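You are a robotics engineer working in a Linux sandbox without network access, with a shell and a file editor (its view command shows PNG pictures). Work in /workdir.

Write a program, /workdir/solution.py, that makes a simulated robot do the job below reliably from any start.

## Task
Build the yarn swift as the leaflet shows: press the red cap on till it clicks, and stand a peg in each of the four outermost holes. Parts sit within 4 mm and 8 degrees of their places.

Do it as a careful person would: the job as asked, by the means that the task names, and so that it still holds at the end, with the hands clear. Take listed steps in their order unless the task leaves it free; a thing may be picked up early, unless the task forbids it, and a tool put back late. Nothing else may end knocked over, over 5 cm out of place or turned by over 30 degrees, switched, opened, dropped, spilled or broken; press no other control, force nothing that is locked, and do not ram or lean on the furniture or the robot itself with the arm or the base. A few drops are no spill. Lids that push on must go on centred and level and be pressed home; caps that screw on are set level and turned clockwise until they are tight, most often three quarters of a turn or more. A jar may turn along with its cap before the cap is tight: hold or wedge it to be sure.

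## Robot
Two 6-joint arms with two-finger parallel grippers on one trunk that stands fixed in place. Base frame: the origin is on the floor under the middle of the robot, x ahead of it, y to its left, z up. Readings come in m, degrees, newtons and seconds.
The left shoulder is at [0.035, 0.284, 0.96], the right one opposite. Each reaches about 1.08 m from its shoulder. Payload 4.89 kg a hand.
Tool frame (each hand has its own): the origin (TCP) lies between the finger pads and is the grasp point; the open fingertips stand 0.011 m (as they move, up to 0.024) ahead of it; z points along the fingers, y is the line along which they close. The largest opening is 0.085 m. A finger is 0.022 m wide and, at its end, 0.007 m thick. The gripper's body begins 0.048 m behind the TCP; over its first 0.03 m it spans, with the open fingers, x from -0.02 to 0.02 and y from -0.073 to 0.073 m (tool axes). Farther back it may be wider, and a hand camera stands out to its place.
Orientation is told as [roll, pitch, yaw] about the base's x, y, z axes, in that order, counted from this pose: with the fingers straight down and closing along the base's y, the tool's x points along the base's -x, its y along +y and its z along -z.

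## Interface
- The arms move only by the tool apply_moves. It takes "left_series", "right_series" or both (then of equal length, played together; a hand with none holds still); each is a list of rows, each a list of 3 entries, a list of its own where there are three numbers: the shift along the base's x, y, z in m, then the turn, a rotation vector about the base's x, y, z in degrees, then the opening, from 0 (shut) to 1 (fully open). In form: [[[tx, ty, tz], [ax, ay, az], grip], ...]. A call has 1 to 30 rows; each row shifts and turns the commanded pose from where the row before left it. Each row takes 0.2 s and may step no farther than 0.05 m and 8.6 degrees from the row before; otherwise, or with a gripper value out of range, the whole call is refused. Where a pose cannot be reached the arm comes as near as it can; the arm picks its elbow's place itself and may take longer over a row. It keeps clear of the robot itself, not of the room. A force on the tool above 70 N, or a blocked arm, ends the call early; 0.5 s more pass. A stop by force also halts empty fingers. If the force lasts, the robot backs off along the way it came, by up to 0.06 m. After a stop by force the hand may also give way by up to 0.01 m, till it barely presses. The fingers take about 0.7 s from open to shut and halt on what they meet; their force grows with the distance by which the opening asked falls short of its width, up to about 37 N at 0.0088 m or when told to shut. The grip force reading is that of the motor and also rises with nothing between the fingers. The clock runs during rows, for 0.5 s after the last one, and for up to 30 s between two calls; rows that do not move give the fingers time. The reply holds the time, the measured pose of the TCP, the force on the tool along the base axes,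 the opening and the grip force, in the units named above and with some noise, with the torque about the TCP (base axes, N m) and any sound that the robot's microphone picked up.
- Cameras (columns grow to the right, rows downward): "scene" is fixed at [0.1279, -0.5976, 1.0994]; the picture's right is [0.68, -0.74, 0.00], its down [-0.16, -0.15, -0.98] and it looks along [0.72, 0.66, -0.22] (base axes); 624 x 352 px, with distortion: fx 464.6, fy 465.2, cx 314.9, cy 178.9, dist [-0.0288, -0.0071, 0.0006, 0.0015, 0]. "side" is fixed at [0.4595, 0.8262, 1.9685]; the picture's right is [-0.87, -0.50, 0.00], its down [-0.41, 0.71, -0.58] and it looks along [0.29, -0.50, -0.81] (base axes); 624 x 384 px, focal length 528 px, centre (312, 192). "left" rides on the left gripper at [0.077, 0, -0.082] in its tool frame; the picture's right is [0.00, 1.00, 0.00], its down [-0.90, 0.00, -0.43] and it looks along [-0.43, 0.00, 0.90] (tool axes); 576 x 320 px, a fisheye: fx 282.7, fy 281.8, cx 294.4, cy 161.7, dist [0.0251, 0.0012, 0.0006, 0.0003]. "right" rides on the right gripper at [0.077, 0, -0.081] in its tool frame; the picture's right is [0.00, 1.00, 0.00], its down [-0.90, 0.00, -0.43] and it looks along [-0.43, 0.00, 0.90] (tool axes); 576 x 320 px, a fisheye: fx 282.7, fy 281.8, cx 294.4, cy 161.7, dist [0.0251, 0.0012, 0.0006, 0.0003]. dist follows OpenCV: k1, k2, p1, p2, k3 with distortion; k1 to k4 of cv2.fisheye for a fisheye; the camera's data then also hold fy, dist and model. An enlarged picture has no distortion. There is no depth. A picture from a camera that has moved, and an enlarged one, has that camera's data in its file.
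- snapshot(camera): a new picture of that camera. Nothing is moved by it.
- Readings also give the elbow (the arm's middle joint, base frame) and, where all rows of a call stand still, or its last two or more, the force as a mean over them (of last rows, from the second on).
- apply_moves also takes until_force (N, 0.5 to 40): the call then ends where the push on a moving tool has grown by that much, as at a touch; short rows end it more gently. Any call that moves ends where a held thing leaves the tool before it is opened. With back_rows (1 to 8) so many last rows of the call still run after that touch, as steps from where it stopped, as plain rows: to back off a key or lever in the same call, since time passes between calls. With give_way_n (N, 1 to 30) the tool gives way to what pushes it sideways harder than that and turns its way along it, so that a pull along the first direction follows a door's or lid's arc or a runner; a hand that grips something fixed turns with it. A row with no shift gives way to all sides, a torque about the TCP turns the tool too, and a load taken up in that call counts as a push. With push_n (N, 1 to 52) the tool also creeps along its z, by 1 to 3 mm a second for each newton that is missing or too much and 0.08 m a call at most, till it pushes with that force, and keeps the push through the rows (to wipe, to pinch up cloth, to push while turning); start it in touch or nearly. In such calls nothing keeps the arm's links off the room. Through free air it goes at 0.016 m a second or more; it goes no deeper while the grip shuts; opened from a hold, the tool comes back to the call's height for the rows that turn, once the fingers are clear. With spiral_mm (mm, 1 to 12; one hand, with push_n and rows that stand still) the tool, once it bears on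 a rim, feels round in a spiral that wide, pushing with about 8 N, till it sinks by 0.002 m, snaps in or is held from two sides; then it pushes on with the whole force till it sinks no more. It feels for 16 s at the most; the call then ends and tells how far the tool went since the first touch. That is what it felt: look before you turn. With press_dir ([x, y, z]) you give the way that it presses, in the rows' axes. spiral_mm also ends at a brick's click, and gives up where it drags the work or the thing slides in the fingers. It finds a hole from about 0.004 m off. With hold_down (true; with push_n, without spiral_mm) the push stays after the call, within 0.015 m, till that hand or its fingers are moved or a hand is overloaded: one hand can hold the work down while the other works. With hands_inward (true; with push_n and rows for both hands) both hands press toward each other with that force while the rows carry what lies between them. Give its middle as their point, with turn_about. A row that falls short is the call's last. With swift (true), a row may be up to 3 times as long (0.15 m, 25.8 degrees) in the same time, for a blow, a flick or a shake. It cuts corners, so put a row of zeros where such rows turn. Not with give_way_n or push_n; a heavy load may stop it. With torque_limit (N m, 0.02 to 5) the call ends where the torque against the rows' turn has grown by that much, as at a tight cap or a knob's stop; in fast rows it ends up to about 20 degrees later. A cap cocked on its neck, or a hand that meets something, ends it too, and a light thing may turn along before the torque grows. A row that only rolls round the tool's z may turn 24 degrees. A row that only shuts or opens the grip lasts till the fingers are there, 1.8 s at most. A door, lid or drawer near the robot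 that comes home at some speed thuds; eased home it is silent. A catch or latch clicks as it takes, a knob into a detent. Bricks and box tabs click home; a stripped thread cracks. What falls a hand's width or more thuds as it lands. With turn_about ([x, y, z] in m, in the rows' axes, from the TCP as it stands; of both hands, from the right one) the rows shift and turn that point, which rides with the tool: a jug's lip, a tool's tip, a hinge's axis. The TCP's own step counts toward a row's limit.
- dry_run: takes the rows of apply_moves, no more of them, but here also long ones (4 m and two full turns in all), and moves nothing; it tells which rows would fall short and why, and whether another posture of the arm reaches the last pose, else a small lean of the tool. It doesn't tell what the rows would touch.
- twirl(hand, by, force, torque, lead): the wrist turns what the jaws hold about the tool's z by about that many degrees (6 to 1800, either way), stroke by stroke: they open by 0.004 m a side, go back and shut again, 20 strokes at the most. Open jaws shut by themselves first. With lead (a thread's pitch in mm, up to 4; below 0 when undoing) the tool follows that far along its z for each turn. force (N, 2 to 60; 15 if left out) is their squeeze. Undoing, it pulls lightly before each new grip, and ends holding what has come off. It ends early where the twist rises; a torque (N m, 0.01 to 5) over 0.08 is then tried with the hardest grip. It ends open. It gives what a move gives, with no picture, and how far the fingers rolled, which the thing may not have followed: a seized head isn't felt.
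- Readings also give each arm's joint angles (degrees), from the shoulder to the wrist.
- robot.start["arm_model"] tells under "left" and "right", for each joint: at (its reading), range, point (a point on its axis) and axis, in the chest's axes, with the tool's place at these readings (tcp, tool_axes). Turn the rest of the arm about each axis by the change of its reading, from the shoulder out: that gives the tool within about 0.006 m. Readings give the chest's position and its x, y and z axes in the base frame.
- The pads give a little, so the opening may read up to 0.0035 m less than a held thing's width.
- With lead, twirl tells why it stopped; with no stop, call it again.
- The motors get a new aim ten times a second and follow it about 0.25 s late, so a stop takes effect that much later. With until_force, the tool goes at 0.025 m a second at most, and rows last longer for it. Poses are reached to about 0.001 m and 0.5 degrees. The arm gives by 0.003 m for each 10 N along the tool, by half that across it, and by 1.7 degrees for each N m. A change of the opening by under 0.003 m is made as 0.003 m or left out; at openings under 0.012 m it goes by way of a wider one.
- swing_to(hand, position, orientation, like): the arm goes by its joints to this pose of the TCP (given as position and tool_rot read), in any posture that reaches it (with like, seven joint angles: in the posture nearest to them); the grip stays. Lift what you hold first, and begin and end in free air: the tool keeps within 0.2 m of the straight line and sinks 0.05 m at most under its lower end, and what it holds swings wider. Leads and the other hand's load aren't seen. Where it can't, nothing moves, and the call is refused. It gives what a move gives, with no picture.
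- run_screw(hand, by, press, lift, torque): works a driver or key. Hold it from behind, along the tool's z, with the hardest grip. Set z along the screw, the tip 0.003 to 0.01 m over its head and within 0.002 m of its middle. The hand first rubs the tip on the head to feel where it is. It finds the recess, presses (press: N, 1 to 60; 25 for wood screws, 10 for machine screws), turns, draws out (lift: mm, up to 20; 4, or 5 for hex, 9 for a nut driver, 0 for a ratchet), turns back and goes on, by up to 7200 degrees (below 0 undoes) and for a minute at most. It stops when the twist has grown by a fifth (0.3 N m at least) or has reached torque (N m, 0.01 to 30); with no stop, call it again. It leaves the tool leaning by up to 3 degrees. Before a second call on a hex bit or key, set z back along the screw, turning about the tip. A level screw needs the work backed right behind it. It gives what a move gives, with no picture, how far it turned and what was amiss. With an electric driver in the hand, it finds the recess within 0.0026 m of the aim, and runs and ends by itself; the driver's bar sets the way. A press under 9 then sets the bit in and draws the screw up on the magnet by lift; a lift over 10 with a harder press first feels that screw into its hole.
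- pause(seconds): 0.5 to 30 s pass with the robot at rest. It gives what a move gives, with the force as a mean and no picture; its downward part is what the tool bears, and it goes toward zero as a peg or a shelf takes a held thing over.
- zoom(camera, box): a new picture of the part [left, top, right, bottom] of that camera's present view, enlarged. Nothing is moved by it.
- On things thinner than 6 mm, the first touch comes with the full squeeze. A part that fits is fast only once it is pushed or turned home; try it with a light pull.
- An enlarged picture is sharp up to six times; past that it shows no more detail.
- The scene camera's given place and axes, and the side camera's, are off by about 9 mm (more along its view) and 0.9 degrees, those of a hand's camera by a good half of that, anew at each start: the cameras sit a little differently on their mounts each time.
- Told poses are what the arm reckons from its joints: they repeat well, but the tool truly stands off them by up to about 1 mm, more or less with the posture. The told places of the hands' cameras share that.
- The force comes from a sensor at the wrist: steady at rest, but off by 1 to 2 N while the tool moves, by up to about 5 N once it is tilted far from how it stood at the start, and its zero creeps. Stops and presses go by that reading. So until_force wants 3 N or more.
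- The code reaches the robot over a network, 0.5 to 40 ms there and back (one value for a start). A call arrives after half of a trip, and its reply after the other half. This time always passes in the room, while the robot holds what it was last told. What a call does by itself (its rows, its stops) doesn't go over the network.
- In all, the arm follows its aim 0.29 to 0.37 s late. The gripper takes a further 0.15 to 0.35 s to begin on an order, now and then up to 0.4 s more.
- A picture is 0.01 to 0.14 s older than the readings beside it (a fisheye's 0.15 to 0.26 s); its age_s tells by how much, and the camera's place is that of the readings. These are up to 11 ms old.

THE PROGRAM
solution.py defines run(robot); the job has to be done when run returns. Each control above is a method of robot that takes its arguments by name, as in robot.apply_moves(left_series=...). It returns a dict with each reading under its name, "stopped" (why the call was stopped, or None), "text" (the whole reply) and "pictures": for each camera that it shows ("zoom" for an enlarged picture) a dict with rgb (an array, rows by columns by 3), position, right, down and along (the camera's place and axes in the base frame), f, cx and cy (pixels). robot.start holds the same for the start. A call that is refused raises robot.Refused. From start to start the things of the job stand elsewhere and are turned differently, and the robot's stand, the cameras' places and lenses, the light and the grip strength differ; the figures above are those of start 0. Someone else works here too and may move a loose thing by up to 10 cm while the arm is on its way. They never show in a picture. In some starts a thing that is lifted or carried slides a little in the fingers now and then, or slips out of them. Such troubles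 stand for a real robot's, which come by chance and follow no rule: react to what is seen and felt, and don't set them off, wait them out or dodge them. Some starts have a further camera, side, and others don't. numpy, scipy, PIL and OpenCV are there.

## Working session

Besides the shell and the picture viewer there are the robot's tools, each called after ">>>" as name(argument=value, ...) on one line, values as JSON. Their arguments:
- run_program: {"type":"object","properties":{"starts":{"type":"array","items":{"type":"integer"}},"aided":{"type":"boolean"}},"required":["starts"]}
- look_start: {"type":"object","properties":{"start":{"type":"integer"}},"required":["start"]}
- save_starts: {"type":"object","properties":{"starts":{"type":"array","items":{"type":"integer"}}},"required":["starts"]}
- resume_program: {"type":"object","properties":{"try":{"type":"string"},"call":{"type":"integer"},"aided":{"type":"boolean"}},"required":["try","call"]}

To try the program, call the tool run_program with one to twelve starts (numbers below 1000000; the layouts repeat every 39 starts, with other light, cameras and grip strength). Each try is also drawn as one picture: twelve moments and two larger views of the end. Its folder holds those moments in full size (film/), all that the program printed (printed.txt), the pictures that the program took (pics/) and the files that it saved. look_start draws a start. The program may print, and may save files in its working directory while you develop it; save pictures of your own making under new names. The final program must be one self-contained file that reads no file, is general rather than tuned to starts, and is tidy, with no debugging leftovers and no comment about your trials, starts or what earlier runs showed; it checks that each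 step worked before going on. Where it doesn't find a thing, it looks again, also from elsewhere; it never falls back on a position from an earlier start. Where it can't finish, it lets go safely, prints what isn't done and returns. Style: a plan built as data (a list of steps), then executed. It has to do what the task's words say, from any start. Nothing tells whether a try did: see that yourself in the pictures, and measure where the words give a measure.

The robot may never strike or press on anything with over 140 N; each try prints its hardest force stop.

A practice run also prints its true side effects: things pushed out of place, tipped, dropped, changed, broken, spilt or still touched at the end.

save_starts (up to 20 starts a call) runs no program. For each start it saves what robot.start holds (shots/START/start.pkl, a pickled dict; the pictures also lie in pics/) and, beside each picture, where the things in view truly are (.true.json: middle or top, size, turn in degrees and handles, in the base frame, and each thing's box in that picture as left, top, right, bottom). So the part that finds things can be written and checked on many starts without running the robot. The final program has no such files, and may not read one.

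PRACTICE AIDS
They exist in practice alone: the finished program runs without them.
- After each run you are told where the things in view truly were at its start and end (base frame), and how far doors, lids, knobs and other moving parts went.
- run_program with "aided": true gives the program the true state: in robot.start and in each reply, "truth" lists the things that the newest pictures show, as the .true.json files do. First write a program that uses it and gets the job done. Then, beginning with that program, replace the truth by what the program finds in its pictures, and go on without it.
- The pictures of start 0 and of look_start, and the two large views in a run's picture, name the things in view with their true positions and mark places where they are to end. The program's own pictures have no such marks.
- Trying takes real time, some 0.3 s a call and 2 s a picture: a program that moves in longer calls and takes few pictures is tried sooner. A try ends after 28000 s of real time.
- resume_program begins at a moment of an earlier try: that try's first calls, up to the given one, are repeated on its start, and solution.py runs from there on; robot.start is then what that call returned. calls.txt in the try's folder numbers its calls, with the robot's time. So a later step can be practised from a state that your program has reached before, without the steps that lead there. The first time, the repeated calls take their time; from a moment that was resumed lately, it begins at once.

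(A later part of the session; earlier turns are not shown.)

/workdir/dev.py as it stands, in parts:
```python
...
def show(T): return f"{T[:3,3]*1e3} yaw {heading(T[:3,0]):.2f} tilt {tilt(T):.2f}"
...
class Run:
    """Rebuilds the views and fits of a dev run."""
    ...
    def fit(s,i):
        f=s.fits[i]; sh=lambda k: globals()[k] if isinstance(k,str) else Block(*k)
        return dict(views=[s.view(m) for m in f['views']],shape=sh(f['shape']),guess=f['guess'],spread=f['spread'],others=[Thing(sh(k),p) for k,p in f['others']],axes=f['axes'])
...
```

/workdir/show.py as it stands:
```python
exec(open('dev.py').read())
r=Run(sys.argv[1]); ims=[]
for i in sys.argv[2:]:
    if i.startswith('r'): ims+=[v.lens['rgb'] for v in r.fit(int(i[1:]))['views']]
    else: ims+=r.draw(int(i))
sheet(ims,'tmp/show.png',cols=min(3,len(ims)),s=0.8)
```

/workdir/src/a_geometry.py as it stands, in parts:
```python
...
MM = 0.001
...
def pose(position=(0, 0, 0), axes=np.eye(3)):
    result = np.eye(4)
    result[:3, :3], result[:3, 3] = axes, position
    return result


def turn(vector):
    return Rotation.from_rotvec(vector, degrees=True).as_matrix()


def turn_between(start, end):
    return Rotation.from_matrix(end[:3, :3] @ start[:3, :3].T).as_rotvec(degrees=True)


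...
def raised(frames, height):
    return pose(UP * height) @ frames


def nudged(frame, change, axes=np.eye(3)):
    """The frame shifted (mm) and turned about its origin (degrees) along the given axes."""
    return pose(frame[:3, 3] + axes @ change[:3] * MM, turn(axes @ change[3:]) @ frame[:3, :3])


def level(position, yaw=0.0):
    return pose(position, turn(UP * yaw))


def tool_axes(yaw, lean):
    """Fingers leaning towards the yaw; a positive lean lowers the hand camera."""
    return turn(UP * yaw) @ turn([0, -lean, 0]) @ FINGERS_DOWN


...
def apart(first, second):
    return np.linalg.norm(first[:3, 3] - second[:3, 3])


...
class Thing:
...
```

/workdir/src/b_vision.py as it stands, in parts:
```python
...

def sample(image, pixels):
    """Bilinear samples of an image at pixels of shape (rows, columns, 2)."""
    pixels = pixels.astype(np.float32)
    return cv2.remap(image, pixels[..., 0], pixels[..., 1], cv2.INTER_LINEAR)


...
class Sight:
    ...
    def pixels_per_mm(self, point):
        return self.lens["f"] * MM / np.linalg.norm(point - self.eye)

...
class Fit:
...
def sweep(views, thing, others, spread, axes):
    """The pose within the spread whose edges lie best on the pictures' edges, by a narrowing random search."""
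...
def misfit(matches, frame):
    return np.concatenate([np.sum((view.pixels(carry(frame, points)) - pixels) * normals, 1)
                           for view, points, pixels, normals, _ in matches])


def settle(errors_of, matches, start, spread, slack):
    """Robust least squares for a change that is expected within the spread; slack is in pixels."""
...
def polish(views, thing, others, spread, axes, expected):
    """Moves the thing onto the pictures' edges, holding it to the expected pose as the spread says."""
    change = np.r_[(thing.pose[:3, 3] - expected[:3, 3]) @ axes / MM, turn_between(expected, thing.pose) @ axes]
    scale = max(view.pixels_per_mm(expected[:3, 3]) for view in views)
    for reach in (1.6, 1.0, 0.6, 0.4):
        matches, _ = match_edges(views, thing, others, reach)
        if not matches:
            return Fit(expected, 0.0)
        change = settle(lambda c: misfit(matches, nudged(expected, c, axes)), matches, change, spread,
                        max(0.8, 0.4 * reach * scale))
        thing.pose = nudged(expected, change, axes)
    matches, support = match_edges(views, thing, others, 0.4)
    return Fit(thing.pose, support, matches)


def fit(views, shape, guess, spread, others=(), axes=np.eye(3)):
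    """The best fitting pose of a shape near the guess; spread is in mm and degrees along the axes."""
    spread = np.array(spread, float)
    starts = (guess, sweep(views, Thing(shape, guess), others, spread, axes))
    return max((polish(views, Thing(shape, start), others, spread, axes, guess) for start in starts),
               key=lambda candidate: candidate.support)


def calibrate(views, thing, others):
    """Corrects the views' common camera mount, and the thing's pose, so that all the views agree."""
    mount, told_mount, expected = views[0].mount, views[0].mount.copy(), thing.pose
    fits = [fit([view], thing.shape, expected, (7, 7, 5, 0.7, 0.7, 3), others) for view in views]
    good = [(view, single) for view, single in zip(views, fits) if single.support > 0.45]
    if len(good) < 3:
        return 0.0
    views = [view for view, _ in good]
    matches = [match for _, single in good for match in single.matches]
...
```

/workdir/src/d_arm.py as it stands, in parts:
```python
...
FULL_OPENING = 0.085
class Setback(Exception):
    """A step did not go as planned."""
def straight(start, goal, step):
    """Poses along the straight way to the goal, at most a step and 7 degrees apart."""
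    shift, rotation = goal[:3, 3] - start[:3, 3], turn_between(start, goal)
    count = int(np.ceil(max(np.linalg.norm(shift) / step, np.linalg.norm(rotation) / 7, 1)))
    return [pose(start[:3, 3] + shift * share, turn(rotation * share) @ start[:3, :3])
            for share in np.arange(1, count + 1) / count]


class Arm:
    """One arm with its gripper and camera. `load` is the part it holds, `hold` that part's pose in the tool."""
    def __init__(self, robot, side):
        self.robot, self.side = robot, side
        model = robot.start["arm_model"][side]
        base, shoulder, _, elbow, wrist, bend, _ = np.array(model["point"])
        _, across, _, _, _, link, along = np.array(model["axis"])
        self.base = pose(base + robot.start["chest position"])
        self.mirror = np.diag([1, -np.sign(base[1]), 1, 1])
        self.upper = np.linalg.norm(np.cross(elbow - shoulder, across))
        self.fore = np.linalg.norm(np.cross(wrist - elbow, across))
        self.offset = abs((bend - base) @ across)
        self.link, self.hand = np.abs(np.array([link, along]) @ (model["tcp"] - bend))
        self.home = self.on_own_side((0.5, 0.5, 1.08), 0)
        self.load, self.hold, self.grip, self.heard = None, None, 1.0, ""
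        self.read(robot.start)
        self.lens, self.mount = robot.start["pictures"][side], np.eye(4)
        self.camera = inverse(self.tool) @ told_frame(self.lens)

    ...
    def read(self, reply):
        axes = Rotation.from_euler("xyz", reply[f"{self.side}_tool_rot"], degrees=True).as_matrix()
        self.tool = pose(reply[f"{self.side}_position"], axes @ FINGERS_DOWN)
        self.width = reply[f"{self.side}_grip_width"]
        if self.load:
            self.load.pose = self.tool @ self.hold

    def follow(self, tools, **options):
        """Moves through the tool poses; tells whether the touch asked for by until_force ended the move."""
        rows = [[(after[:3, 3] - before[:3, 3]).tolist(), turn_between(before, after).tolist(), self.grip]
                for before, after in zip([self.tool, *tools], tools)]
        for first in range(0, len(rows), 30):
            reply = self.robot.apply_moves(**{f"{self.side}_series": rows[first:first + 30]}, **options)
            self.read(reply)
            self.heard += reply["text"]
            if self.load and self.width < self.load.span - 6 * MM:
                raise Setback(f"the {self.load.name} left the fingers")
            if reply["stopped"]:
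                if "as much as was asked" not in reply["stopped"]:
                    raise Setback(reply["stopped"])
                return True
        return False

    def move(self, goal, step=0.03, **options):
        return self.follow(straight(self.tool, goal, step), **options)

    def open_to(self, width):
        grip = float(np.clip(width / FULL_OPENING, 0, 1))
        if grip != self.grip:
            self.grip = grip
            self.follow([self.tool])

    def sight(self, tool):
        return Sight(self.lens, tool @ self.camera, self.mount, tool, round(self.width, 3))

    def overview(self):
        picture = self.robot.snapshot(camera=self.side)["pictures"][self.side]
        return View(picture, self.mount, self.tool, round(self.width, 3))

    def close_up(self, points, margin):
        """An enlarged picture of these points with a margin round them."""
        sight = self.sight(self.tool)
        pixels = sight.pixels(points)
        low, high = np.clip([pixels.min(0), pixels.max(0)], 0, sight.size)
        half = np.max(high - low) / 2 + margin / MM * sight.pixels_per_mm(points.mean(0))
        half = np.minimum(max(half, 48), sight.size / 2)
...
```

>>> run_program(starts=[0,5], aided=true)

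```text
start 0: the program ran to its end; ended at 48 s after 44 calls; force stops 0; side effects: none; picture: runs/009_start0/film.png
truly, at the start (base frame, m): cross foot middle [0.875, 0.335, 0.763], turned 0.0 degrees; swift hub middle [0.932, -0.288, 0.764], turned 162.0 degrees; brass collar middle [0.711, -0.158, 0.757], turned -136.0 degrees; swift arm middle [0.9, 0.413, 0.768], turned 0.0 degrees; swift arm middle [0.9, 0.477, 0.768], turned 0.0 degrees; yarn peg middle [0.875, -0.13, 0.803], turned -90.0 degrees; yarn peg middle [0.875, -0.18, 0.803], turned -90.0 degrees; yarn peg middle [0.875, -0.23, 0.803], turned -90.0 degrees; yarn peg middle [0.875, -0.28, 0.803], turned -90.0 degrees; spindle cap middle [0.909, -0.067, 0.76], turned 50.0 degrees
truly, at the end (base frame, m): cross foot middle [0.875, 0.335, 0.763], turned 0.0 degrees; swift hub middle [0.932, -0.288, 0.764], turned 162.0 degrees; brass collar middle [0.711, -0.158, 0.757], turned -136.0 degrees; swift arm middle [0.9, 0.413, 0.768], turned 0.0 degrees; swift arm middle [0.9, 0.477, 0.768], turned 0.0 degrees; yarn peg middle [0.875, -0.13, 0.803], turned -90.0 degrees; yarn peg middle [0.875, -0.18, 0.803], turned -90.0 degrees; yarn peg middle [0.875, -0.23, 0.803], turned -90.0 degrees; yarn peg middle [0.875, -0.28, 0.803], turned -90.0 degrees; spindle cap middle [0.909, -0.067, 0.76], turned 50.0 degrees; spindle foot middle [0.885, 0.095, 0.802], turned -45.0 degrees; yarn swift project board middle [0.89, 0.095, 0.753], turned -90.0 degrees; yarn swift leaflet middle [1.199, 0.09, 0.873], turned -89.0 degrees
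arr [ 0.  -0.2 -0.5] [ 0.07  0.07 -0.3 ]
zero [ 0.  -0.2 -0.5] [ 0.07  0.07 -0.3 ]
zero [ 0.  -0.2 -0.5] [ 0.07  0.07 -0.3 ]
zero [ 0.  -0.2 -0.5] [ 0.07  0.07 -0.3 ]
pause [ 0.  -0.2 -0.4] [ 0.07  0.07 -0.3 ]
down [ 0.1 -0.6 -5.9] [ 0.07  0.07 -0.3 ]
down [  0.   -0.5 -12.1] [ 0.07  0.07 -0.3 ]
down [ -0.4  -0.7 -18.4] [ 0.07  0.07 -0.3 ]
down [  0.3  -0.4 -24.3] [ 0.07  0.07 -0.3 ]
up [ -0.2  -0.2 -11.6] [ 0.07  0.07 -0.3 ]
up [ 0.1 -0.3  0.1] [ 0.07  0.07 -0.3 ]
x+.3 [ 0.2 -0.3  0.1] [ 0.07  0.07 -0.3 ]
x+.3 [0.8 0.  0.2] [ 0.07  0.07 -0.3 ]
x+.3 [0.9 0.  0.2] [ 0.07  0.07 -0.3 ]
x+.3 [ 1.5 -0.7  0.3] [ 0.07  0.07 -0.3 ]
x+.3 [ 1.5 -0.7  0.2] [ 0.07  0.07 -0.3 ]
x-.3 [ 1.5 -0.7  0.2] [ 0.07  0.07 -0.3 ]
x-.3 [ 1.5 -0.7  0.2] [ 0.07  0.07 -0.3 ]
x-.3 [0.8 0.5 0.1] [ 0.07  0.07 -0.3 ]
x-.3 [0.8 0.4 0.1] [ 0.07  0.07 -0.3 ]
x-.3 [ 0.  -0.5  0.3] [ 0.07  0.07 -0.3 ]
y+.5 [0.4 0.8 0.3] [ 0.   0.  -0.3]
y+.5 [0.3 0.6 0.1] [ 0.07  0.07 -0.3 ]
y+.5 [0.3 1.7 0. ] [ 0.07  0.07 -0.3 ]
y+.5 [ 0.2  1.4 -0.1] [ 0.07  0.07 -0.3 ]
y-.5 [ 0.2  1.4 -0.1] [ 0.07  0.07 -0.3 ]
y-.5 [ 0.2  1.4 -0.1] [ 0.07  0.07 -0.3 ]
y-.5 [ 0.  -0.1 -0.1] [ 0.07  0.07 -0.3 ]
y-.5 [0.1 0.  0. ] [ 0.07  0.07 -0.3 ]
a+.5 [ 0.   0.  -0.1] [0.07 0.07 0.2 ]
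a+.5 [ 0.   0.  -0.1] [0.07 0.07 0.7 ]
a+.5 [ 0.   0.  -0.1] [0.07 0.07 1.2 ]
a-.5 [ 0.  -0.1 -0.1] [0.07 0.07 0.7 ]
a-.5 [ 0.  -0.1 -0.1] [0.07 0.07 0.2 ]
a-.5 [-0.1 -0.1 -0.1] [ 0.07  0.07 -0.3 ]
corr [-0.1 -0.1 -0.2] [0.07 0.07 0.2 ]
corr [-0.1 -0.1 -0.2] [0.07 0.07 0.2 ]
corr [0.7 0.8 0.9] [-0.28 -0.28 -0.3 ]
corr [-0.3  0.   0. ] [0.07 0.07 0.2 ]
cdown [ 0.2 -0.6 -6.3] [ 0.07  0.07 -0.3 ]
cdown [ -0.4   0.  -11.7] [0.07 0.07 0.2 ]
cdown [  0.1  -0.1 -18.2] [0.07 0.07 0.2 ]
cdown [  0.2  -0.2 -23.9] [-0.28 -0.28 -0.3 ]

start 5: the program ran to its end; ended at 45 s after 44 calls; force stops 0; side effects: none; picture: runs/009_start5/film.png
truly, at the start (base frame, m): cross foot middle [0.778, 0.228, 0.763], turned 0.0 degrees; swift hub middle [0.661, -0.098, 0.764], turned -148.0 degrees; brass collar middle [0.906, -0.323, 0.757], turned 123.0 degrees; swift arm middle [0.85, 0.363, 0.768], turned 0.0 degrees; swift arm middle [0.85, 0.427, 0.768], turned 0.0 degrees; yarn peg middle [0.825, -0.18, 0.803], turned -90.0 degrees; yarn peg middle [0.825, -0.23, 0.803], turned -90.0 degrees; yarn peg middle [0.825, -0.28, 0.803], turned -90.0 degrees; yarn peg middle [0.825, -0.33, 0.803], turned -90.0 degrees; spindle cap middle [0.773, -0.257, 0.76], turned 38.0 degrees; spindle foot middle [0.835, 0.045, 0.802], turned -45.0 degrees; yarn swift project board middle [0.84, 0.045, 0.753], turned -90.0 degrees
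truly, at the end (base frame, m): cross foot middle [0.778, 0.228, 0.763], turned 0.0 degrees; swift hub middle [0.661, -0.098, 0.764], turned -148.0 degrees; brass collar middle [0.906, -0.323, 0.757], turned 123.0 degrees; swift arm middle [0.85, 0.363, 0.768], turned 0.0 degrees; swift arm middle [0.85, 0.427, 0.768], turned 0.0 degrees; yarn peg middle [0.825, -0.18, 0.803], turned -90.0 degrees; yarn peg middle [0.825, -0.23, 0.803], turned -90.0 degrees; yarn peg middle [0.825, -0.28, 0.803], turned -90.0 degrees; yarn peg middle [0.825, -0.33, 0.803], turned -90.0 degrees; spindle cap middle [0.773, -0.257, 0.76], turned 38.0 degrees; spindle foot middle [0.835, 0.045, 0.802], turned -45.0 degrees; yarn swift project board middle [0.84, 0.045, 0.753], turned -90.0 degrees; yarn swift leaflet middle [1.154, 0.041, 0.873], turned -89.0 degrees; paint kit project board middle [1.06, 0.045, 0.539], turned -90.0 degrees
arr [ 0.7  0.5 -0.2] [-0.42  0.14 -0.3 ]
zero [ 0.6  0.4 -0.2] [-0.42  0.14 -0.3 ]
zero [ 0.6  0.4 -0.2] [-0.42  0.14 -0.3 ]
zero [ 0.6  0.5 -0.2] [-0.42  0.14 -0.3 ]
pause [ 0.6  0.4 -0.2] [-0.42  0.14 -0.3 ]
down [ 0.7  0.4 -5.9] [-0.42  0.14 -0.3 ]
down [  0.6   0.5 -12.5] [-0.42  0.14 -0.3 ]
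down [  0.5   0.3 -17.6] [-0.42  0.14 -0.3 ]
down [  0.6   0.2 -23.8] [-0.42  0.14 -0.3 ]
up [  0.5   0.3 -12.2] [-0.42  0.14 -0.3 ]
up [ 0.6  0.2 -0.3] [-0.42  0.14 -0.3 ]
x+.3 [ 0.7  0.2 -0.3] [-0.42  0.14 -0.3 ]
x+.3 [ 0.7  0.1 -0.3] [-0.42  0.14 -0.3 ]
x+.3 [ 1.8  0.9 -0.5] [-0.42  0.14 -0.3 ]
x+.3 [ 1.7  0.7 -0.4] [-0.42  0.14 -0.3 ]
x+.3 [ 1.7  0.8 -0.4] [-0.42  0.14 -0.3 ]
x-.3 [ 1.7  0.8 -0.4] [-0.42  0.14 -0.3 ]
x-.3 [ 1.7  0.8 -0.4] [-0.42  0.14 -0.3 ]
x-.3 [ 1.7  0.8 -0.4] [-0.42  0.14 -0.3 ]
x-.3 [ 0.7  0.9 -0.4] [-0.42  0.14 -0.3 ]
x-.3 [ 0.6  0.9 -0.4] [-0.42  0.14 -0.3 ]
y+.5 [ 0.6  0.9 -0.4] [-0.42  0.14 -0.3 ]
y+.5 [ 0.6  0.9 -0.4] [-0.42  0.14 -0.3 ]
y+.5 [ 0.9  2.  -0.3] [-0.42  0.14 -0.3 ]
y+.5 [ 0.8  1.9 -0.2] [-0.42  0.14 -0.3 ]
y-.5 [ 0.8  1.9 -0.3] [-0.42  0.14 -0.3 ]
y-.5 [ 0.8  1.9 -0.3] [-0.42  0.14 -0.3 ]
y-.5 [ 0.7  1.  -0.6] [-0.42  0.14 -0.3 ]
y-.5 [ 0.7  1.1 -0.6] [-0.42  0.14 -0.3 ]
a+.5 [ 0.7  1.  -0.6] [-0.42  0.14  0.2 ]
a+.5 [ 0.7  1.  -0.6] [-0.43  0.14  0.7 ]
a+.5 [ 0.7  1.  -0.6] [-0.43  0.14  1.2 ]
a-.5 [ 0.7  1.  -0.6] [-0.43  0.14  1.2 ]
a-.5 [ 0.7  1.  -0.6] [-0.42  0.14  0.3 ]
a-.5 [ 0.6  1.  -0.6] [-0.42  0.14 -0.2 ]
corr [ 0.4 -0.3  0.5] [ 0.07  0.07 -0.2 ]
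corr [ 0.3 -0.4  0.5] [0.07 0.07 0.3 ]
corr [-0.8 -0.5 -0.6] [-0.07 -0.49 -0.2 ]
corr [-0.3  0.8 -0.3] [0.07 0.07 0.3 ]
cdown [ 0.7  0.  -5.3] [ 0.07  0.07 -0.2 ]
cdown [ -0.1   0.4 -12. ] [ 0.07  0.07 -0.2 ]
cdown [ -0.6  -0.9 -18.1] [0.07 0.07 0.3 ]
cdown [  0.8   0.2 -24.4] [0.07 0.07 0.3 ]
```

```bash
cd /workdir; grep -h "as much as was asked" runs/008_start0/debug.txt | head -1 | cut -c120-700; cat src/a_geometry.py src/b_vision.py src/d_arm.py > solution.py; cat >> solution.py <<'E'

np.set_printoptions(precision=2, suppress=True, linewidth=200)
def run(robot):
    arm=Arm(robot,'left'); T0=pose((0.82,0.08,0.90),tool_axes(-45,10)); cmd=[arm.tool]; rng=np.random.default_rng(0); f=open('debug.txt','w')
    def go(tools,**k):
        rows=[[(b[:3,3]-a[:3,3]).tolist(),turn_between(a,b).tolist(),1.0] for a,b in zip([cmd[0],*tools],tools)]
        r=robot.apply_moves(left_series=rows,**k); arm.read(r); cmd[0]=tools[-1]; return r
    def err(): return np.r_[(arm.tool[:3,3]-cmd[0][:3,3])*1e3,turn_between(cmd[0],arm.tool)]
    go(straight(cmd[0],T0,0.03)); print('arr',err(),file=f)
    for i in range(10):
        T=nudged(T0,rng.normal(size=6)*[20,20,10,3,3,8])
        go(straight(cmd[0],T,0.03)); a=err()
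        T=nudged(T,rng.normal(size=6)*[.7,.7,.3,.2,.2,.4])
        go([raised(T,-.003*k) for k in (1,2,3)],until_force=5); b=err()
        go([raised(T,-.009-.0015*k) for k in (1,2,3,4)],until_force=5); c=err()
        go([raised(T,-.015-.003*k) for k in (1,2)],until_force=5); d=err()
        print(a,b,c[:3],d[:3],file=f)
    f.close()
E
```

```text
topped in row 30 (left hand): the force on the tool changed by as much as was asked; the commanded pose now lies on the row's line, as far along as the tool got ["stopped in row 30 (left hand): the force on the tool changed by as much as was asked; the commanded pose now lies on the row's line, as far along as the tool got"]
```

>>> run_program(starts=[0,5], aided=true)

```text
start 0: the program ran to its end; ended at 52 s after 41 calls; force stops 0; side effects: none; picture: runs/010_start0/film.png
truly, at the start (base frame, m): cross foot middle [0.875, 0.335, 0.763], turned 0.0 degrees; swift hub middle [0.932, -0.288, 0.764], turned 162.0 degrees; brass collar middle [0.711, -0.158, 0.757], turned -136.0 degrees; swift arm middle [0.9, 0.413, 0.768], turned 0.0 degrees; swift arm middle [0.9, 0.477, 0.768], turned 0.0 degrees; yarn peg middle [0.875, -0.13, 0.803], turned -90.0 degrees; yarn peg middle [0.875, -0.18, 0.803], turned -90.0 degrees; yarn peg middle [0.875, -0.23, 0.803], turned -90.0 degrees; yarn peg middle [0.875, -0.28, 0.803], turned -90.0 degrees; spindle cap middle [0.909, -0.067, 0.76], turned 50.0 degrees
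truly, at the end (base frame, m): cross foot middle [0.875, 0.335, 0.763], turned 0.0 degrees; swift hub middle [0.932, -0.288, 0.764], turned 162.0 degrees; brass collar middle [0.711, -0.158, 0.757], turned -136.0 degrees; swift arm middle [0.9, 0.413, 0.768], turned 0.0 degrees; swift arm middle [0.9, 0.477, 0.768], turned 0.0 degrees; yarn peg middle [0.875, -0.13, 0.803], turned -90.0 degrees; yarn peg middle [0.875, -0.18, 0.803], turned -90.0 degrees; yarn peg middle [0.875, -0.23, 0.803], turned -90.0 degrees; yarn peg middle [0.875, -0.28, 0.803], turned -90.0 degrees; spindle cap middle [0.909, -0.067, 0.76], turned 50.0 degrees; spindle foot middle [0.885, 0.095, 0.802], turned -45.0 degrees; yarn swift project board middle [0.89, 0.095, 0.753], turned -90.0 degrees; yarn swift leaflet middle [1.199, 0.09, 0.873], turned -89.0 degrees

start 5: the program ran to its end; ended at 49 s after 41 calls; force stops 0; side effects: none; picture: runs/010_start5/film.png
truly, at the start (base frame, m): cross foot middle [0.778, 0.228, 0.763], turned 0.0 degrees; swift hub middle [0.661, -0.098, 0.764], turned -148.0 degrees; brass collar middle [0.906, -0.323, 0.757], turned 123.0 degrees; swift arm middle [0.85, 0.363, 0.768], turned 0.0 degrees; swift arm middle [0.85, 0.427, 0.768], turned 0.0 degrees; yarn peg middle [0.825, -0.18, 0.803], turned -90.0 degrees; yarn peg middle [0.825, -0.23, 0.803], turned -90.0 degrees; yarn peg middle [0.825, -0.28, 0.803], turned -90.0 degrees; yarn peg middle [0.825, -0.33, 0.803], turned -90.0 degrees; spindle cap middle [0.773, -0.257, 0.76], turned 38.0 degrees; spindle foot middle [0.835, 0.045, 0.802], turned -45.0 degrees; yarn swift project board middle [0.84, 0.045, 0.753], turned -90.0 degrees
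truly, at the end (base frame, m): cross foot middle [0.778, 0.228, 0.763], turned 0.0 degrees; swift hub middle [0.661, -0.098, 0.764], turned -148.0 degrees; brass collar middle [0.906, -0.323, 0.757], turned 123.0 degrees; swift arm middle [0.85, 0.363, 0.768], turned 0.0 degrees; swift arm middle [0.85, 0.427, 0.768], turned 0.0 degrees; yarn peg middle [0.825, -0.18, 0.803], turned -90.0 degrees; yarn peg middle [0.825, -0.23, 0.803], turned -90.0 degrees; yarn peg middle [0.825, -0.28, 0.803], turned -90.0 degrees; yarn peg middle [0.825, -0.33, 0.803], turned -90.0 degrees; spindle cap middle [0.773, -0.257, 0.76], turned 38.0 degrees; spindle foot middle [0.835, 0.045, 0.802], turned -45.0 degrees; yarn swift project board middle [0.84, 0.045, 0.753], turned -90.0 degrees; yarn swift leaflet middle [1.154, 0.041, 0.873], turned -89.0 degrees; paint kit project board middle [1.06, 0.045, 0.539], turned -90.0 degrees
```

```bash
cd /workdir; cat runs/010_start*/debug.txt
```

```text
arr [-0.1  -0.4  -0.1  -0.21  0.21 -0.05]
[-0.41 -0.46 -0.5  -0.15 -0.07 -0.16] [-0.23 -0.22 -0.29  0.11  0.05 -0.27] [-0.23 -0.42 -0.29] [-0.13 -0.52  0.21]
[-0.1  -0.02 -0.54  0.26  0.04  0.09] [ 0.31 -0.15 -0.   -0.08  0.24 -0.07] [ 0.01 -0.25 -0.4 ] [ 0.01 -0.05 -0.  ]
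[-0.57 -0.28 -0.17  0.18  0.26 -0.28] [ 0.24 -0.13 -0.02  0.07  0.07  0.1 ] [ 0.34 -0.13  0.48] [-0.26 -0.73 -0.02]
[-0.62 -0.11 -0.44  0.   -0.28  0.04] [ 0.03 -0.15 -0.52 -0.23 -0.13 -0.23] [ 0.13 -0.05 -0.22] [ 0.13 -0.05  0.18]
[ 0.27 -0.3   0.53 -0.01 -0.07 -0.08] [-0.43 -0.48  0.3  -0.22  0.09  0.19] [-0.13 -0.48  0.3 ] [-0.33 -0.38  0.1 ]
[-0.17 -0.9  -0.09 -0.03  0.15  0.03] [ 0.02 -0.53  0.22  0.05 -0.21 -0.24] [-0.08 -0.53 -0.18] [-0.08 -0.23  0.22]
[ 0.32 -1.04 -0.12  0.13  0.15 -0.14] [-0.11 -0.44  0.32  0.08 -0.02 -0.1 ] [-0.31 -0.64  0.22] [-0.31 -0.54  0.22]
[-0.05 -0.41  0.29  0.   -0.18 -0.05] [ 0.05 -0.21 -0.18 -0.16  0.2  -0.04] [ 0.05 -0.21  0.22] [-0.05 -0.51  0.52]
[ 0.18 -0.39  0.91  0.29  0.15  0.01] [-0.21 -0.24  0.05  0.09  0.01 -0.18] [-0.41 -0.44 -0.05] [-0.31 -0.54  0.65]
[ 0.1  -0.33  0.02 -0.11 -0.26 -0.13] [ 0.42 -0.8   0.59  0.16  0.01  0.  ] [ 0.32 -0.6   0.29] [ 0.32 -0.6   0.69]
arr [-1.   -0.3   0.2   0.28  0.   -0.27]
[-0.21  0.14 -0.1   0.05  0.15  0.14] [ 0.17 -0.12  0.41  0.24  0.2   0.03] [-0.03 -0.22  0.21] [-0.03 -0.02  0.21]
[-0.9   0.08 -0.44  0.18 -0.03 -0.21] [ 0.01  0.05  0.6  -0.08  0.25 -0.37] [-0.19  0.15  0.2 ] [-0.09 -0.05  0.1 ]
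[-0.27  0.22  0.43 -0.03  0.18 -0.2 ] [-0.76 -0.63  0.58 -0.13 -0.01  0.18] [-0.36 -0.43  0.58] [-0.76 -0.53  0.28]
[-0.72  0.09  0.46  0.11 -0.11 -0.06] [-0.47 -0.05  0.18 -0.2  -0.27 -0.21] [-0.27 -0.15  0.18] [-0.47 -0.35  0.28]
[-1.03 -0.2   1.23 -0.09 -0.   -0.2 ] [0.07 0.02 0.4  0.14 0.06 0.05] [-0.63  0.32  0.4 ] [0.07 0.12 0.5 ]
[-0.37 -0.5   0.51  0.1  -0.14  0.19] [-0.48 -0.53  0.42  0.06  0.07 -0.08] [-0.58 -0.43  0.42] [-0.48 -0.33  1.22]
[-0.88 -0.04  0.08  0.07  0.07  0.16] [-0.41 -0.54  1.02  0.08 -0.02  0.1 ] [-0.41 -0.64  0.82] [-0.51 -0.54  0.52]
[-0.25  0.49  0.49 -0.03 -0.05 -0.16] [-0.35 -0.01  0.82  0.25 -0.06 -0.06] [-0.25 -0.01  0.32] [-0.65 -0.31  0.42]
[-0.82  0.01  0.61  0.21 -0.29  0.05] [-0.11 -0.24  0.65 -0.19 -0.04 -0.22] [-0.01 -0.44  0.95] [-0.11 -0.54  1.05]
[-0.5   0.27  0.22 -0.11 -0.26  0.07] [-0.78 -0.6   0.59 -0.06  0.21  0.15] [-0.98 -0.5   0.29] [-0.68 -0.7   1.09]
```

```bash
cd /workdir; python3 - <<'E'
import re
def sub(fn,a,b):
    s=open(fn).read(); assert s.count(a)==1,(fn,a,s.count(a)); open(fn,'w').write(s.replace(a,b))
g='src/a_geometry.py'
sub(g,'''def level(position''','''def between(start, end, share):
    return pose(start[:3, 3] + share * (end - start)[:3, 3], turn(share * turn_between(start, end)) @ start[:3, :3])


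def level(position''')
d='src/d_arm.py'
sub(d,'''    shift, rotation = goal[:3, 3] - start[:3, 3], turn_between(start, goal)
    count = int(np.ceil(max(np.linalg.norm(shift) / step, np.linalg.norm(rotation) / 7, 1)))
    return [pose(start[:3, 3] + shift * share, turn(rotation * share) @ start[:3, :3])
            for share in np.arange(1, count + 1) / count]
''','''    count = int(np.ceil(max(apart(start, goal) / step, np.linalg.norm(turn_between(start, goal)) / 7, 1)))
    return [between(start, goal, share) for share in np.arange(1, count + 1) / count]
''')
sub(d,'''        self.read(robot.start)
''','''        self.read(robot.start)
        self.aim = self.tool
''')
s=open(d).read()
a=s.index('    def follow('); b=s.index('    def sight(')
s=s[:a]+'''    def follow(self, tools, **options):
        """Moves through the tool poses; tells whether a touch ended the move. `aim` is the pose last commanded."""
        for first in range(0, len(tools), 30):
            steps = list(zip([self.aim, *tools[first:]], tools[first:first + 30]))
            rows = [[(after - before)[:3, 3].tolist(), turn_between(before, after).tolist(), self.grip]
                    for before, after in steps]
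            reply = self.robot.apply_moves(**{f"{self.side}_series": rows}, **options)
            self.read(reply)
            self.heard += reply["text"]
            self.aim = steps[-1][1]
            if reply["stopped"]:
                passed = (between(*step, share) for step in steps for share in np.linspace(0, 1, 9))
                self.aim = min(passed, key=lambda tool: apart(tool, self.tool))
            adrift = "push_n" in options or apart(self.aim, self.tool) > 3 * MM
            self.aim = between(self.aim, self.tool, 1 if adrift else 0 if options else 0.25)
            if self.load and self.width < self.load.span - 6 * MM:
                raise Setback(f"the {self.load.name} left the fingers")
            if reply["stopped"]:
                if "as much as was asked" not in reply["stopped"] and "push_n" not in options:
                    raise Setback(reply["stopped"])
                return True
        return False

    def move(self, goal, step=0.03, **options):
        return self.follow(straight(self.aim, goal, step), **options)

    def rise(self, height):
        """Goes straight up, gently at first."""
        start = raised(self.aim, min(height, 0.02))
        self.follow([*straight(self.aim, start, 0.007), *straight(start, raised(self.aim, height), 0.02)])

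    def open_to(self, width):
        grip = float(np.clip(width / FULL_OPENING, 0, 1))
        if grip != self.grip:
            self.grip = grip
            self.follow([self.aim])

'''+s[b:]
open(d,'w').write(s)

v='src/b_vision.py'
sub(v,'''    starts = (guess, sweep(views, Thing(shape, guess), others, spread, axes))
    return max((polish(views, Thing(shape, start), others, spread, axes, guess) for start in starts),
               key=lambda candidate: candidate.support)
''','''    starts = (guess, sweep(views, Thing(shape, guess), others, spread, axes))
    best = max((polish(views, Thing(shape, start), others, spread, axes, guess) for start in starts),
               key=lambda candidate: candidate.support)
    if len(views) == 1 or best.support < 0.25:
        return best
    singles = [fit([view], shape, best.pose, VIEW_SPREAD, others) for view in views]
    singles = [single for single in singles if single.matches]
    matches = [single.matches[0] for single in singles]
    change = settle(lambda c: misfit(matches, nudged(guess, c, axes)), matches, change_between(guess, best.pose, axes),
                    spread, 3 * views[0].pixels_per_mm(guess[:3, 3]))
    support = np.average([single.support for single in singles], weights=[len(match[1]) for match in matches])
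    return Fit(nudged(guess, change, axes), support, matches)
''')
sub(v,'''    change = np.r_[(thing.pose[:3, 3] - expected[:3, 3]) @ axes / MM, turn_between(expected, thing.pose) @ axes]
''','''    change = change_between(expected, thing.pose, axes)
''')
sub(v,'''def sample(image''','''VIEW_SPREAD = (0.8, 0.8, 0.8, 0.25, 0.25, 0.25)     # by how much views from different postures may disagree


def sample(image''')
sub(g,'''def between(start''','''def change_between(start, end, axes):
    return np.r_[(end - start)[:3, 3] @ axes / MM, turn_between(start, end) @ axes]


def between(start''')
E
cat > t_refit.py <<'E'
exec(open('dev.py').read())
r=Run(sys.argv[1])
for i,f in enumerate(r.fits):
    if len(f['views'])>1:
        t=time.time(); o=fit(**r.fit(i)); print(i,f['shape'],f"{f['support']:.2f} -> {o.support:.2f}",show(o.pose),(o.pose-f['pose'])[:3,3]*1e3,f"{time.time()-t:.1f}")
E
python3 t_refit.py 008_start0 | head -42
```

```text
9 CROSS_FOOT 0.75 -> 0.79 [875.35 334.87 764.15] yaw -0.58 tilt 0.17 [ 0.06 -0.17  0.08] 0.7
10 LOWER_ARM 0.87 -> 0.87 [900.37 477.17 768.46] yaw -0.64 tilt 0.03 [ 0.03  0.03 -0.18] 0.7
11 UPPER_ARM 0.98 -> 0.98 [900.37 477.17 768.47] yaw -0.64 tilt 0.04 [ 0.04  0.02 -0.16] 0.8
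12 LOWER_ARM 0.98 -> 0.98 [900.52 413.05 768.17] yaw -0.60 tilt 0.04 [ 0.06  0.01 -0.1 ] 1.1
13 PEG 0.81 -> 0.86 [ 875.49 -281.25  803.57] yaw -0.00 tilt 0.43 [-0.03  0.02  0.18] 0.7
14 PEG 0.82 -> 0.89 [ 875.57 -231.14  803.54] yaw 0.00 tilt 0.40 [-0.08  0.01  0.27] 0.7
15 PEG 0.87 -> 0.88 [ 875.68 -181.48  803.35] yaw -0.00 tilt 0.41 [ 0.02  0.01 -0.08] 0.7
16 PEG 0.83 -> 0.89 [ 875.51 -131.17  803.67] yaw 0.00 tilt 0.39 [-0.09  0.    0.23] 0.7
17 HUB 0.91 -> 0.95 [ 932.37 -289.4   764.77] yaw 0.00 tilt 0.55 [ 0.09  0.   -0.12] 0.7
18 HUB 0.23 -> 0.23 [ 932.33 -289.37  764.86] yaw -173.69 tilt 96.96 [0. 0. 0.] 0.4
19 HUB 0.17 -> 0.17 [ 936.6  -290.08  765.64] yaw -134.38 tilt 105.46 [0. 0. 0.] 0.4
20 HUB 0.15 -> 0.15 [ 935.01 -290.58  768.02] yaw -93.48 tilt 113.08 [0. 0. 0.] 0.5
21 HUB 0.17 -> 0.17 [ 933.09 -290.68  762.67] yaw 129.53 tilt 81.44 [0. 0. 0.] 0.5
22 COLLAR 0.56 -> 0.95 [ 711.58 -159.05  757.46] yaw 0.00 tilt 0.25 [-0.63 -0.21  0.09] 0.8
23 COLLAR 0.18 -> 0.18 [ 707.1  -141.93  756.77] yaw -2.31 tilt 87.39 [0. 0. 0.] 0.5
24 COLLAR 0.15 -> 0.15 [ 708.25 -159.25  755.98] yaw 40.86 tilt 73.08 [0. 0. 0.] 0.5
25 COLLAR 0.25 -> 0.26 [ 712.77 -148.2   760.73] yaw -91.25 tilt 100.74 [-0.22  2.95  0.83] 0.8
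26 COLLAR 0.20 -> 0.20 [ 715.78 -164.11  762.94] yaw 135.17 tilt 79.56 [0. 0. 0.] 0.5
27 CAP 0.63 -> 0.98 [909.03 -67.86 761.19] yaw 0.00 tilt 0.64 [-0.28 -0.01 -0.13] 0.8
28 CAP 0.50 -> 0.76 [908.97 -67.91 757.31] yaw -0.00 tilt 179.34 [-0.37 -0.02 -0.02] 0.9
29 CAP 0.18 -> 0.18 [909.38 -67.13 760.86] yaw 178.23 tilt 93.08 [0. 0. 0.] 0.4
30 CAP 0.41 -> 0.39 [908.47 -68.6  763.  ] yaw -135.56 tilt 91.74 [-0.6  -0.42  1.08] 0.6
31 CAP 0.25 -> 0.25 [905.41 -65.47 761.64] yaw 88.74 tilt 88.95 [-0.2  -0.14  0.01] 0.6
32 CAP 0.46 -> 0.47 [908.41 -67.23 757.99] yaw 135.41 tilt 83.00 [-0.27  0.23  0.51] 0.6
33 CAP 0.21 -> 0.21 [904.51 -69.82 761.48] yaw -179.79 tilt 89.59 [0. 0. 0.] 0.3
34 CAP 0.53 -> 0.53 [907.92 -69.26 759.69] yaw -135.41 tilt 82.11 [ 0.01  0.06 -0.26] 0.6
35 CAP 0.26 -> 0.25 [905.16 -69.77 761.59] yaw -90.34 tilt 89.26 [-0.06  0.    0.05] 0.6
36 CAP 0.35 -> 0.40 [909.55 -68.77 760.18] yaw 138.55 tilt 93.42 [-0.43 -0.02  0.88] 0.6
37 SPINDLE_FOOT 0.86 -> 0.90 [885.2   95.01 763.57] yaw -45.73 tilt 0.15 [-0.03 -0.14  0.44] 1.2
42 SPINDLE_FOOT 0.57 -> 0.58 [884.87  94.39 763.61] yaw -45.73 tilt 0.09 [ 0.03 -0.13 -0.22] 1.4
46 SPINDLE_FOOT 0.57 -> 0.59 [885.05  94.32 763.87] yaw -45.81 tilt 0.08 [ 0.02 -0.08  0.02] 1.3
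51 SPINDLE_FOOT 0.86 -> 0.89 [885.26  93.25 763.63] yaw -44.93 tilt 0.05 [-0.15  0.12  0.03] 1.4
57 SPINDLE_FOOT 0.74 -> 0.77 [885.57  94.32 763.63] yaw -45.93 tilt 0.22 [ 0.09 -0.09  0.09] 1.3
63 SPINDLE_FOOT 0.79 -> 0.82 [885.67  94.56 763.18] yaw -45.98 tilt 0.05 [ 0.02 -0.26  0.33] 1.1
64 LOWER_ARM 0.82 -> 0.93 [885.83  94.54 815.88] yaw -45.80 tilt 0.18 [ 0.14 -0.07 -0.07] 1.0
66 UPPER_ARM 0.98 -> 0.98 [898.73 477.16 768.85] yaw -0.67 tilt 0.06 [ 0.06 -0.07 -0.18] 0.9
67 SPINDLE_FOOT 0.85 -> 0.88 [885.1   94.44 763.3 ] yaw -46.08 tilt 0.14 [ 0.1   0.08 -0.08] 1.0
68 LOWER_ARM 0.87 -> 0.88 [884.82  94.12 816.57] yaw -46.32 tilt 0.27 [ 0.36  0.46 -0.04] 1.2
70 UPPER_ARM 0.99 -> 0.99 [897.76 478.02 768.67] yaw -1.25 tilt 0.05 [ 0.05 -0.07 -0.17] 1.3
71 SPINDLE_FOOT 0.83 -> 0.88 [885.12  94.4  763.47] yaw -46.11 tilt 0.09 [0.09 0.04 0.01] 1.5
72 LOWER_ARM 0.86 -> 0.88 [884.44  93.73 816.66] yaw -46.52 tilt 0.13 [0.01 0.03 0.03] 1.3
```

```bash
cd /workdir; python3 show.py 008_start0 42 45 41 57
```

```text
(no output)
```

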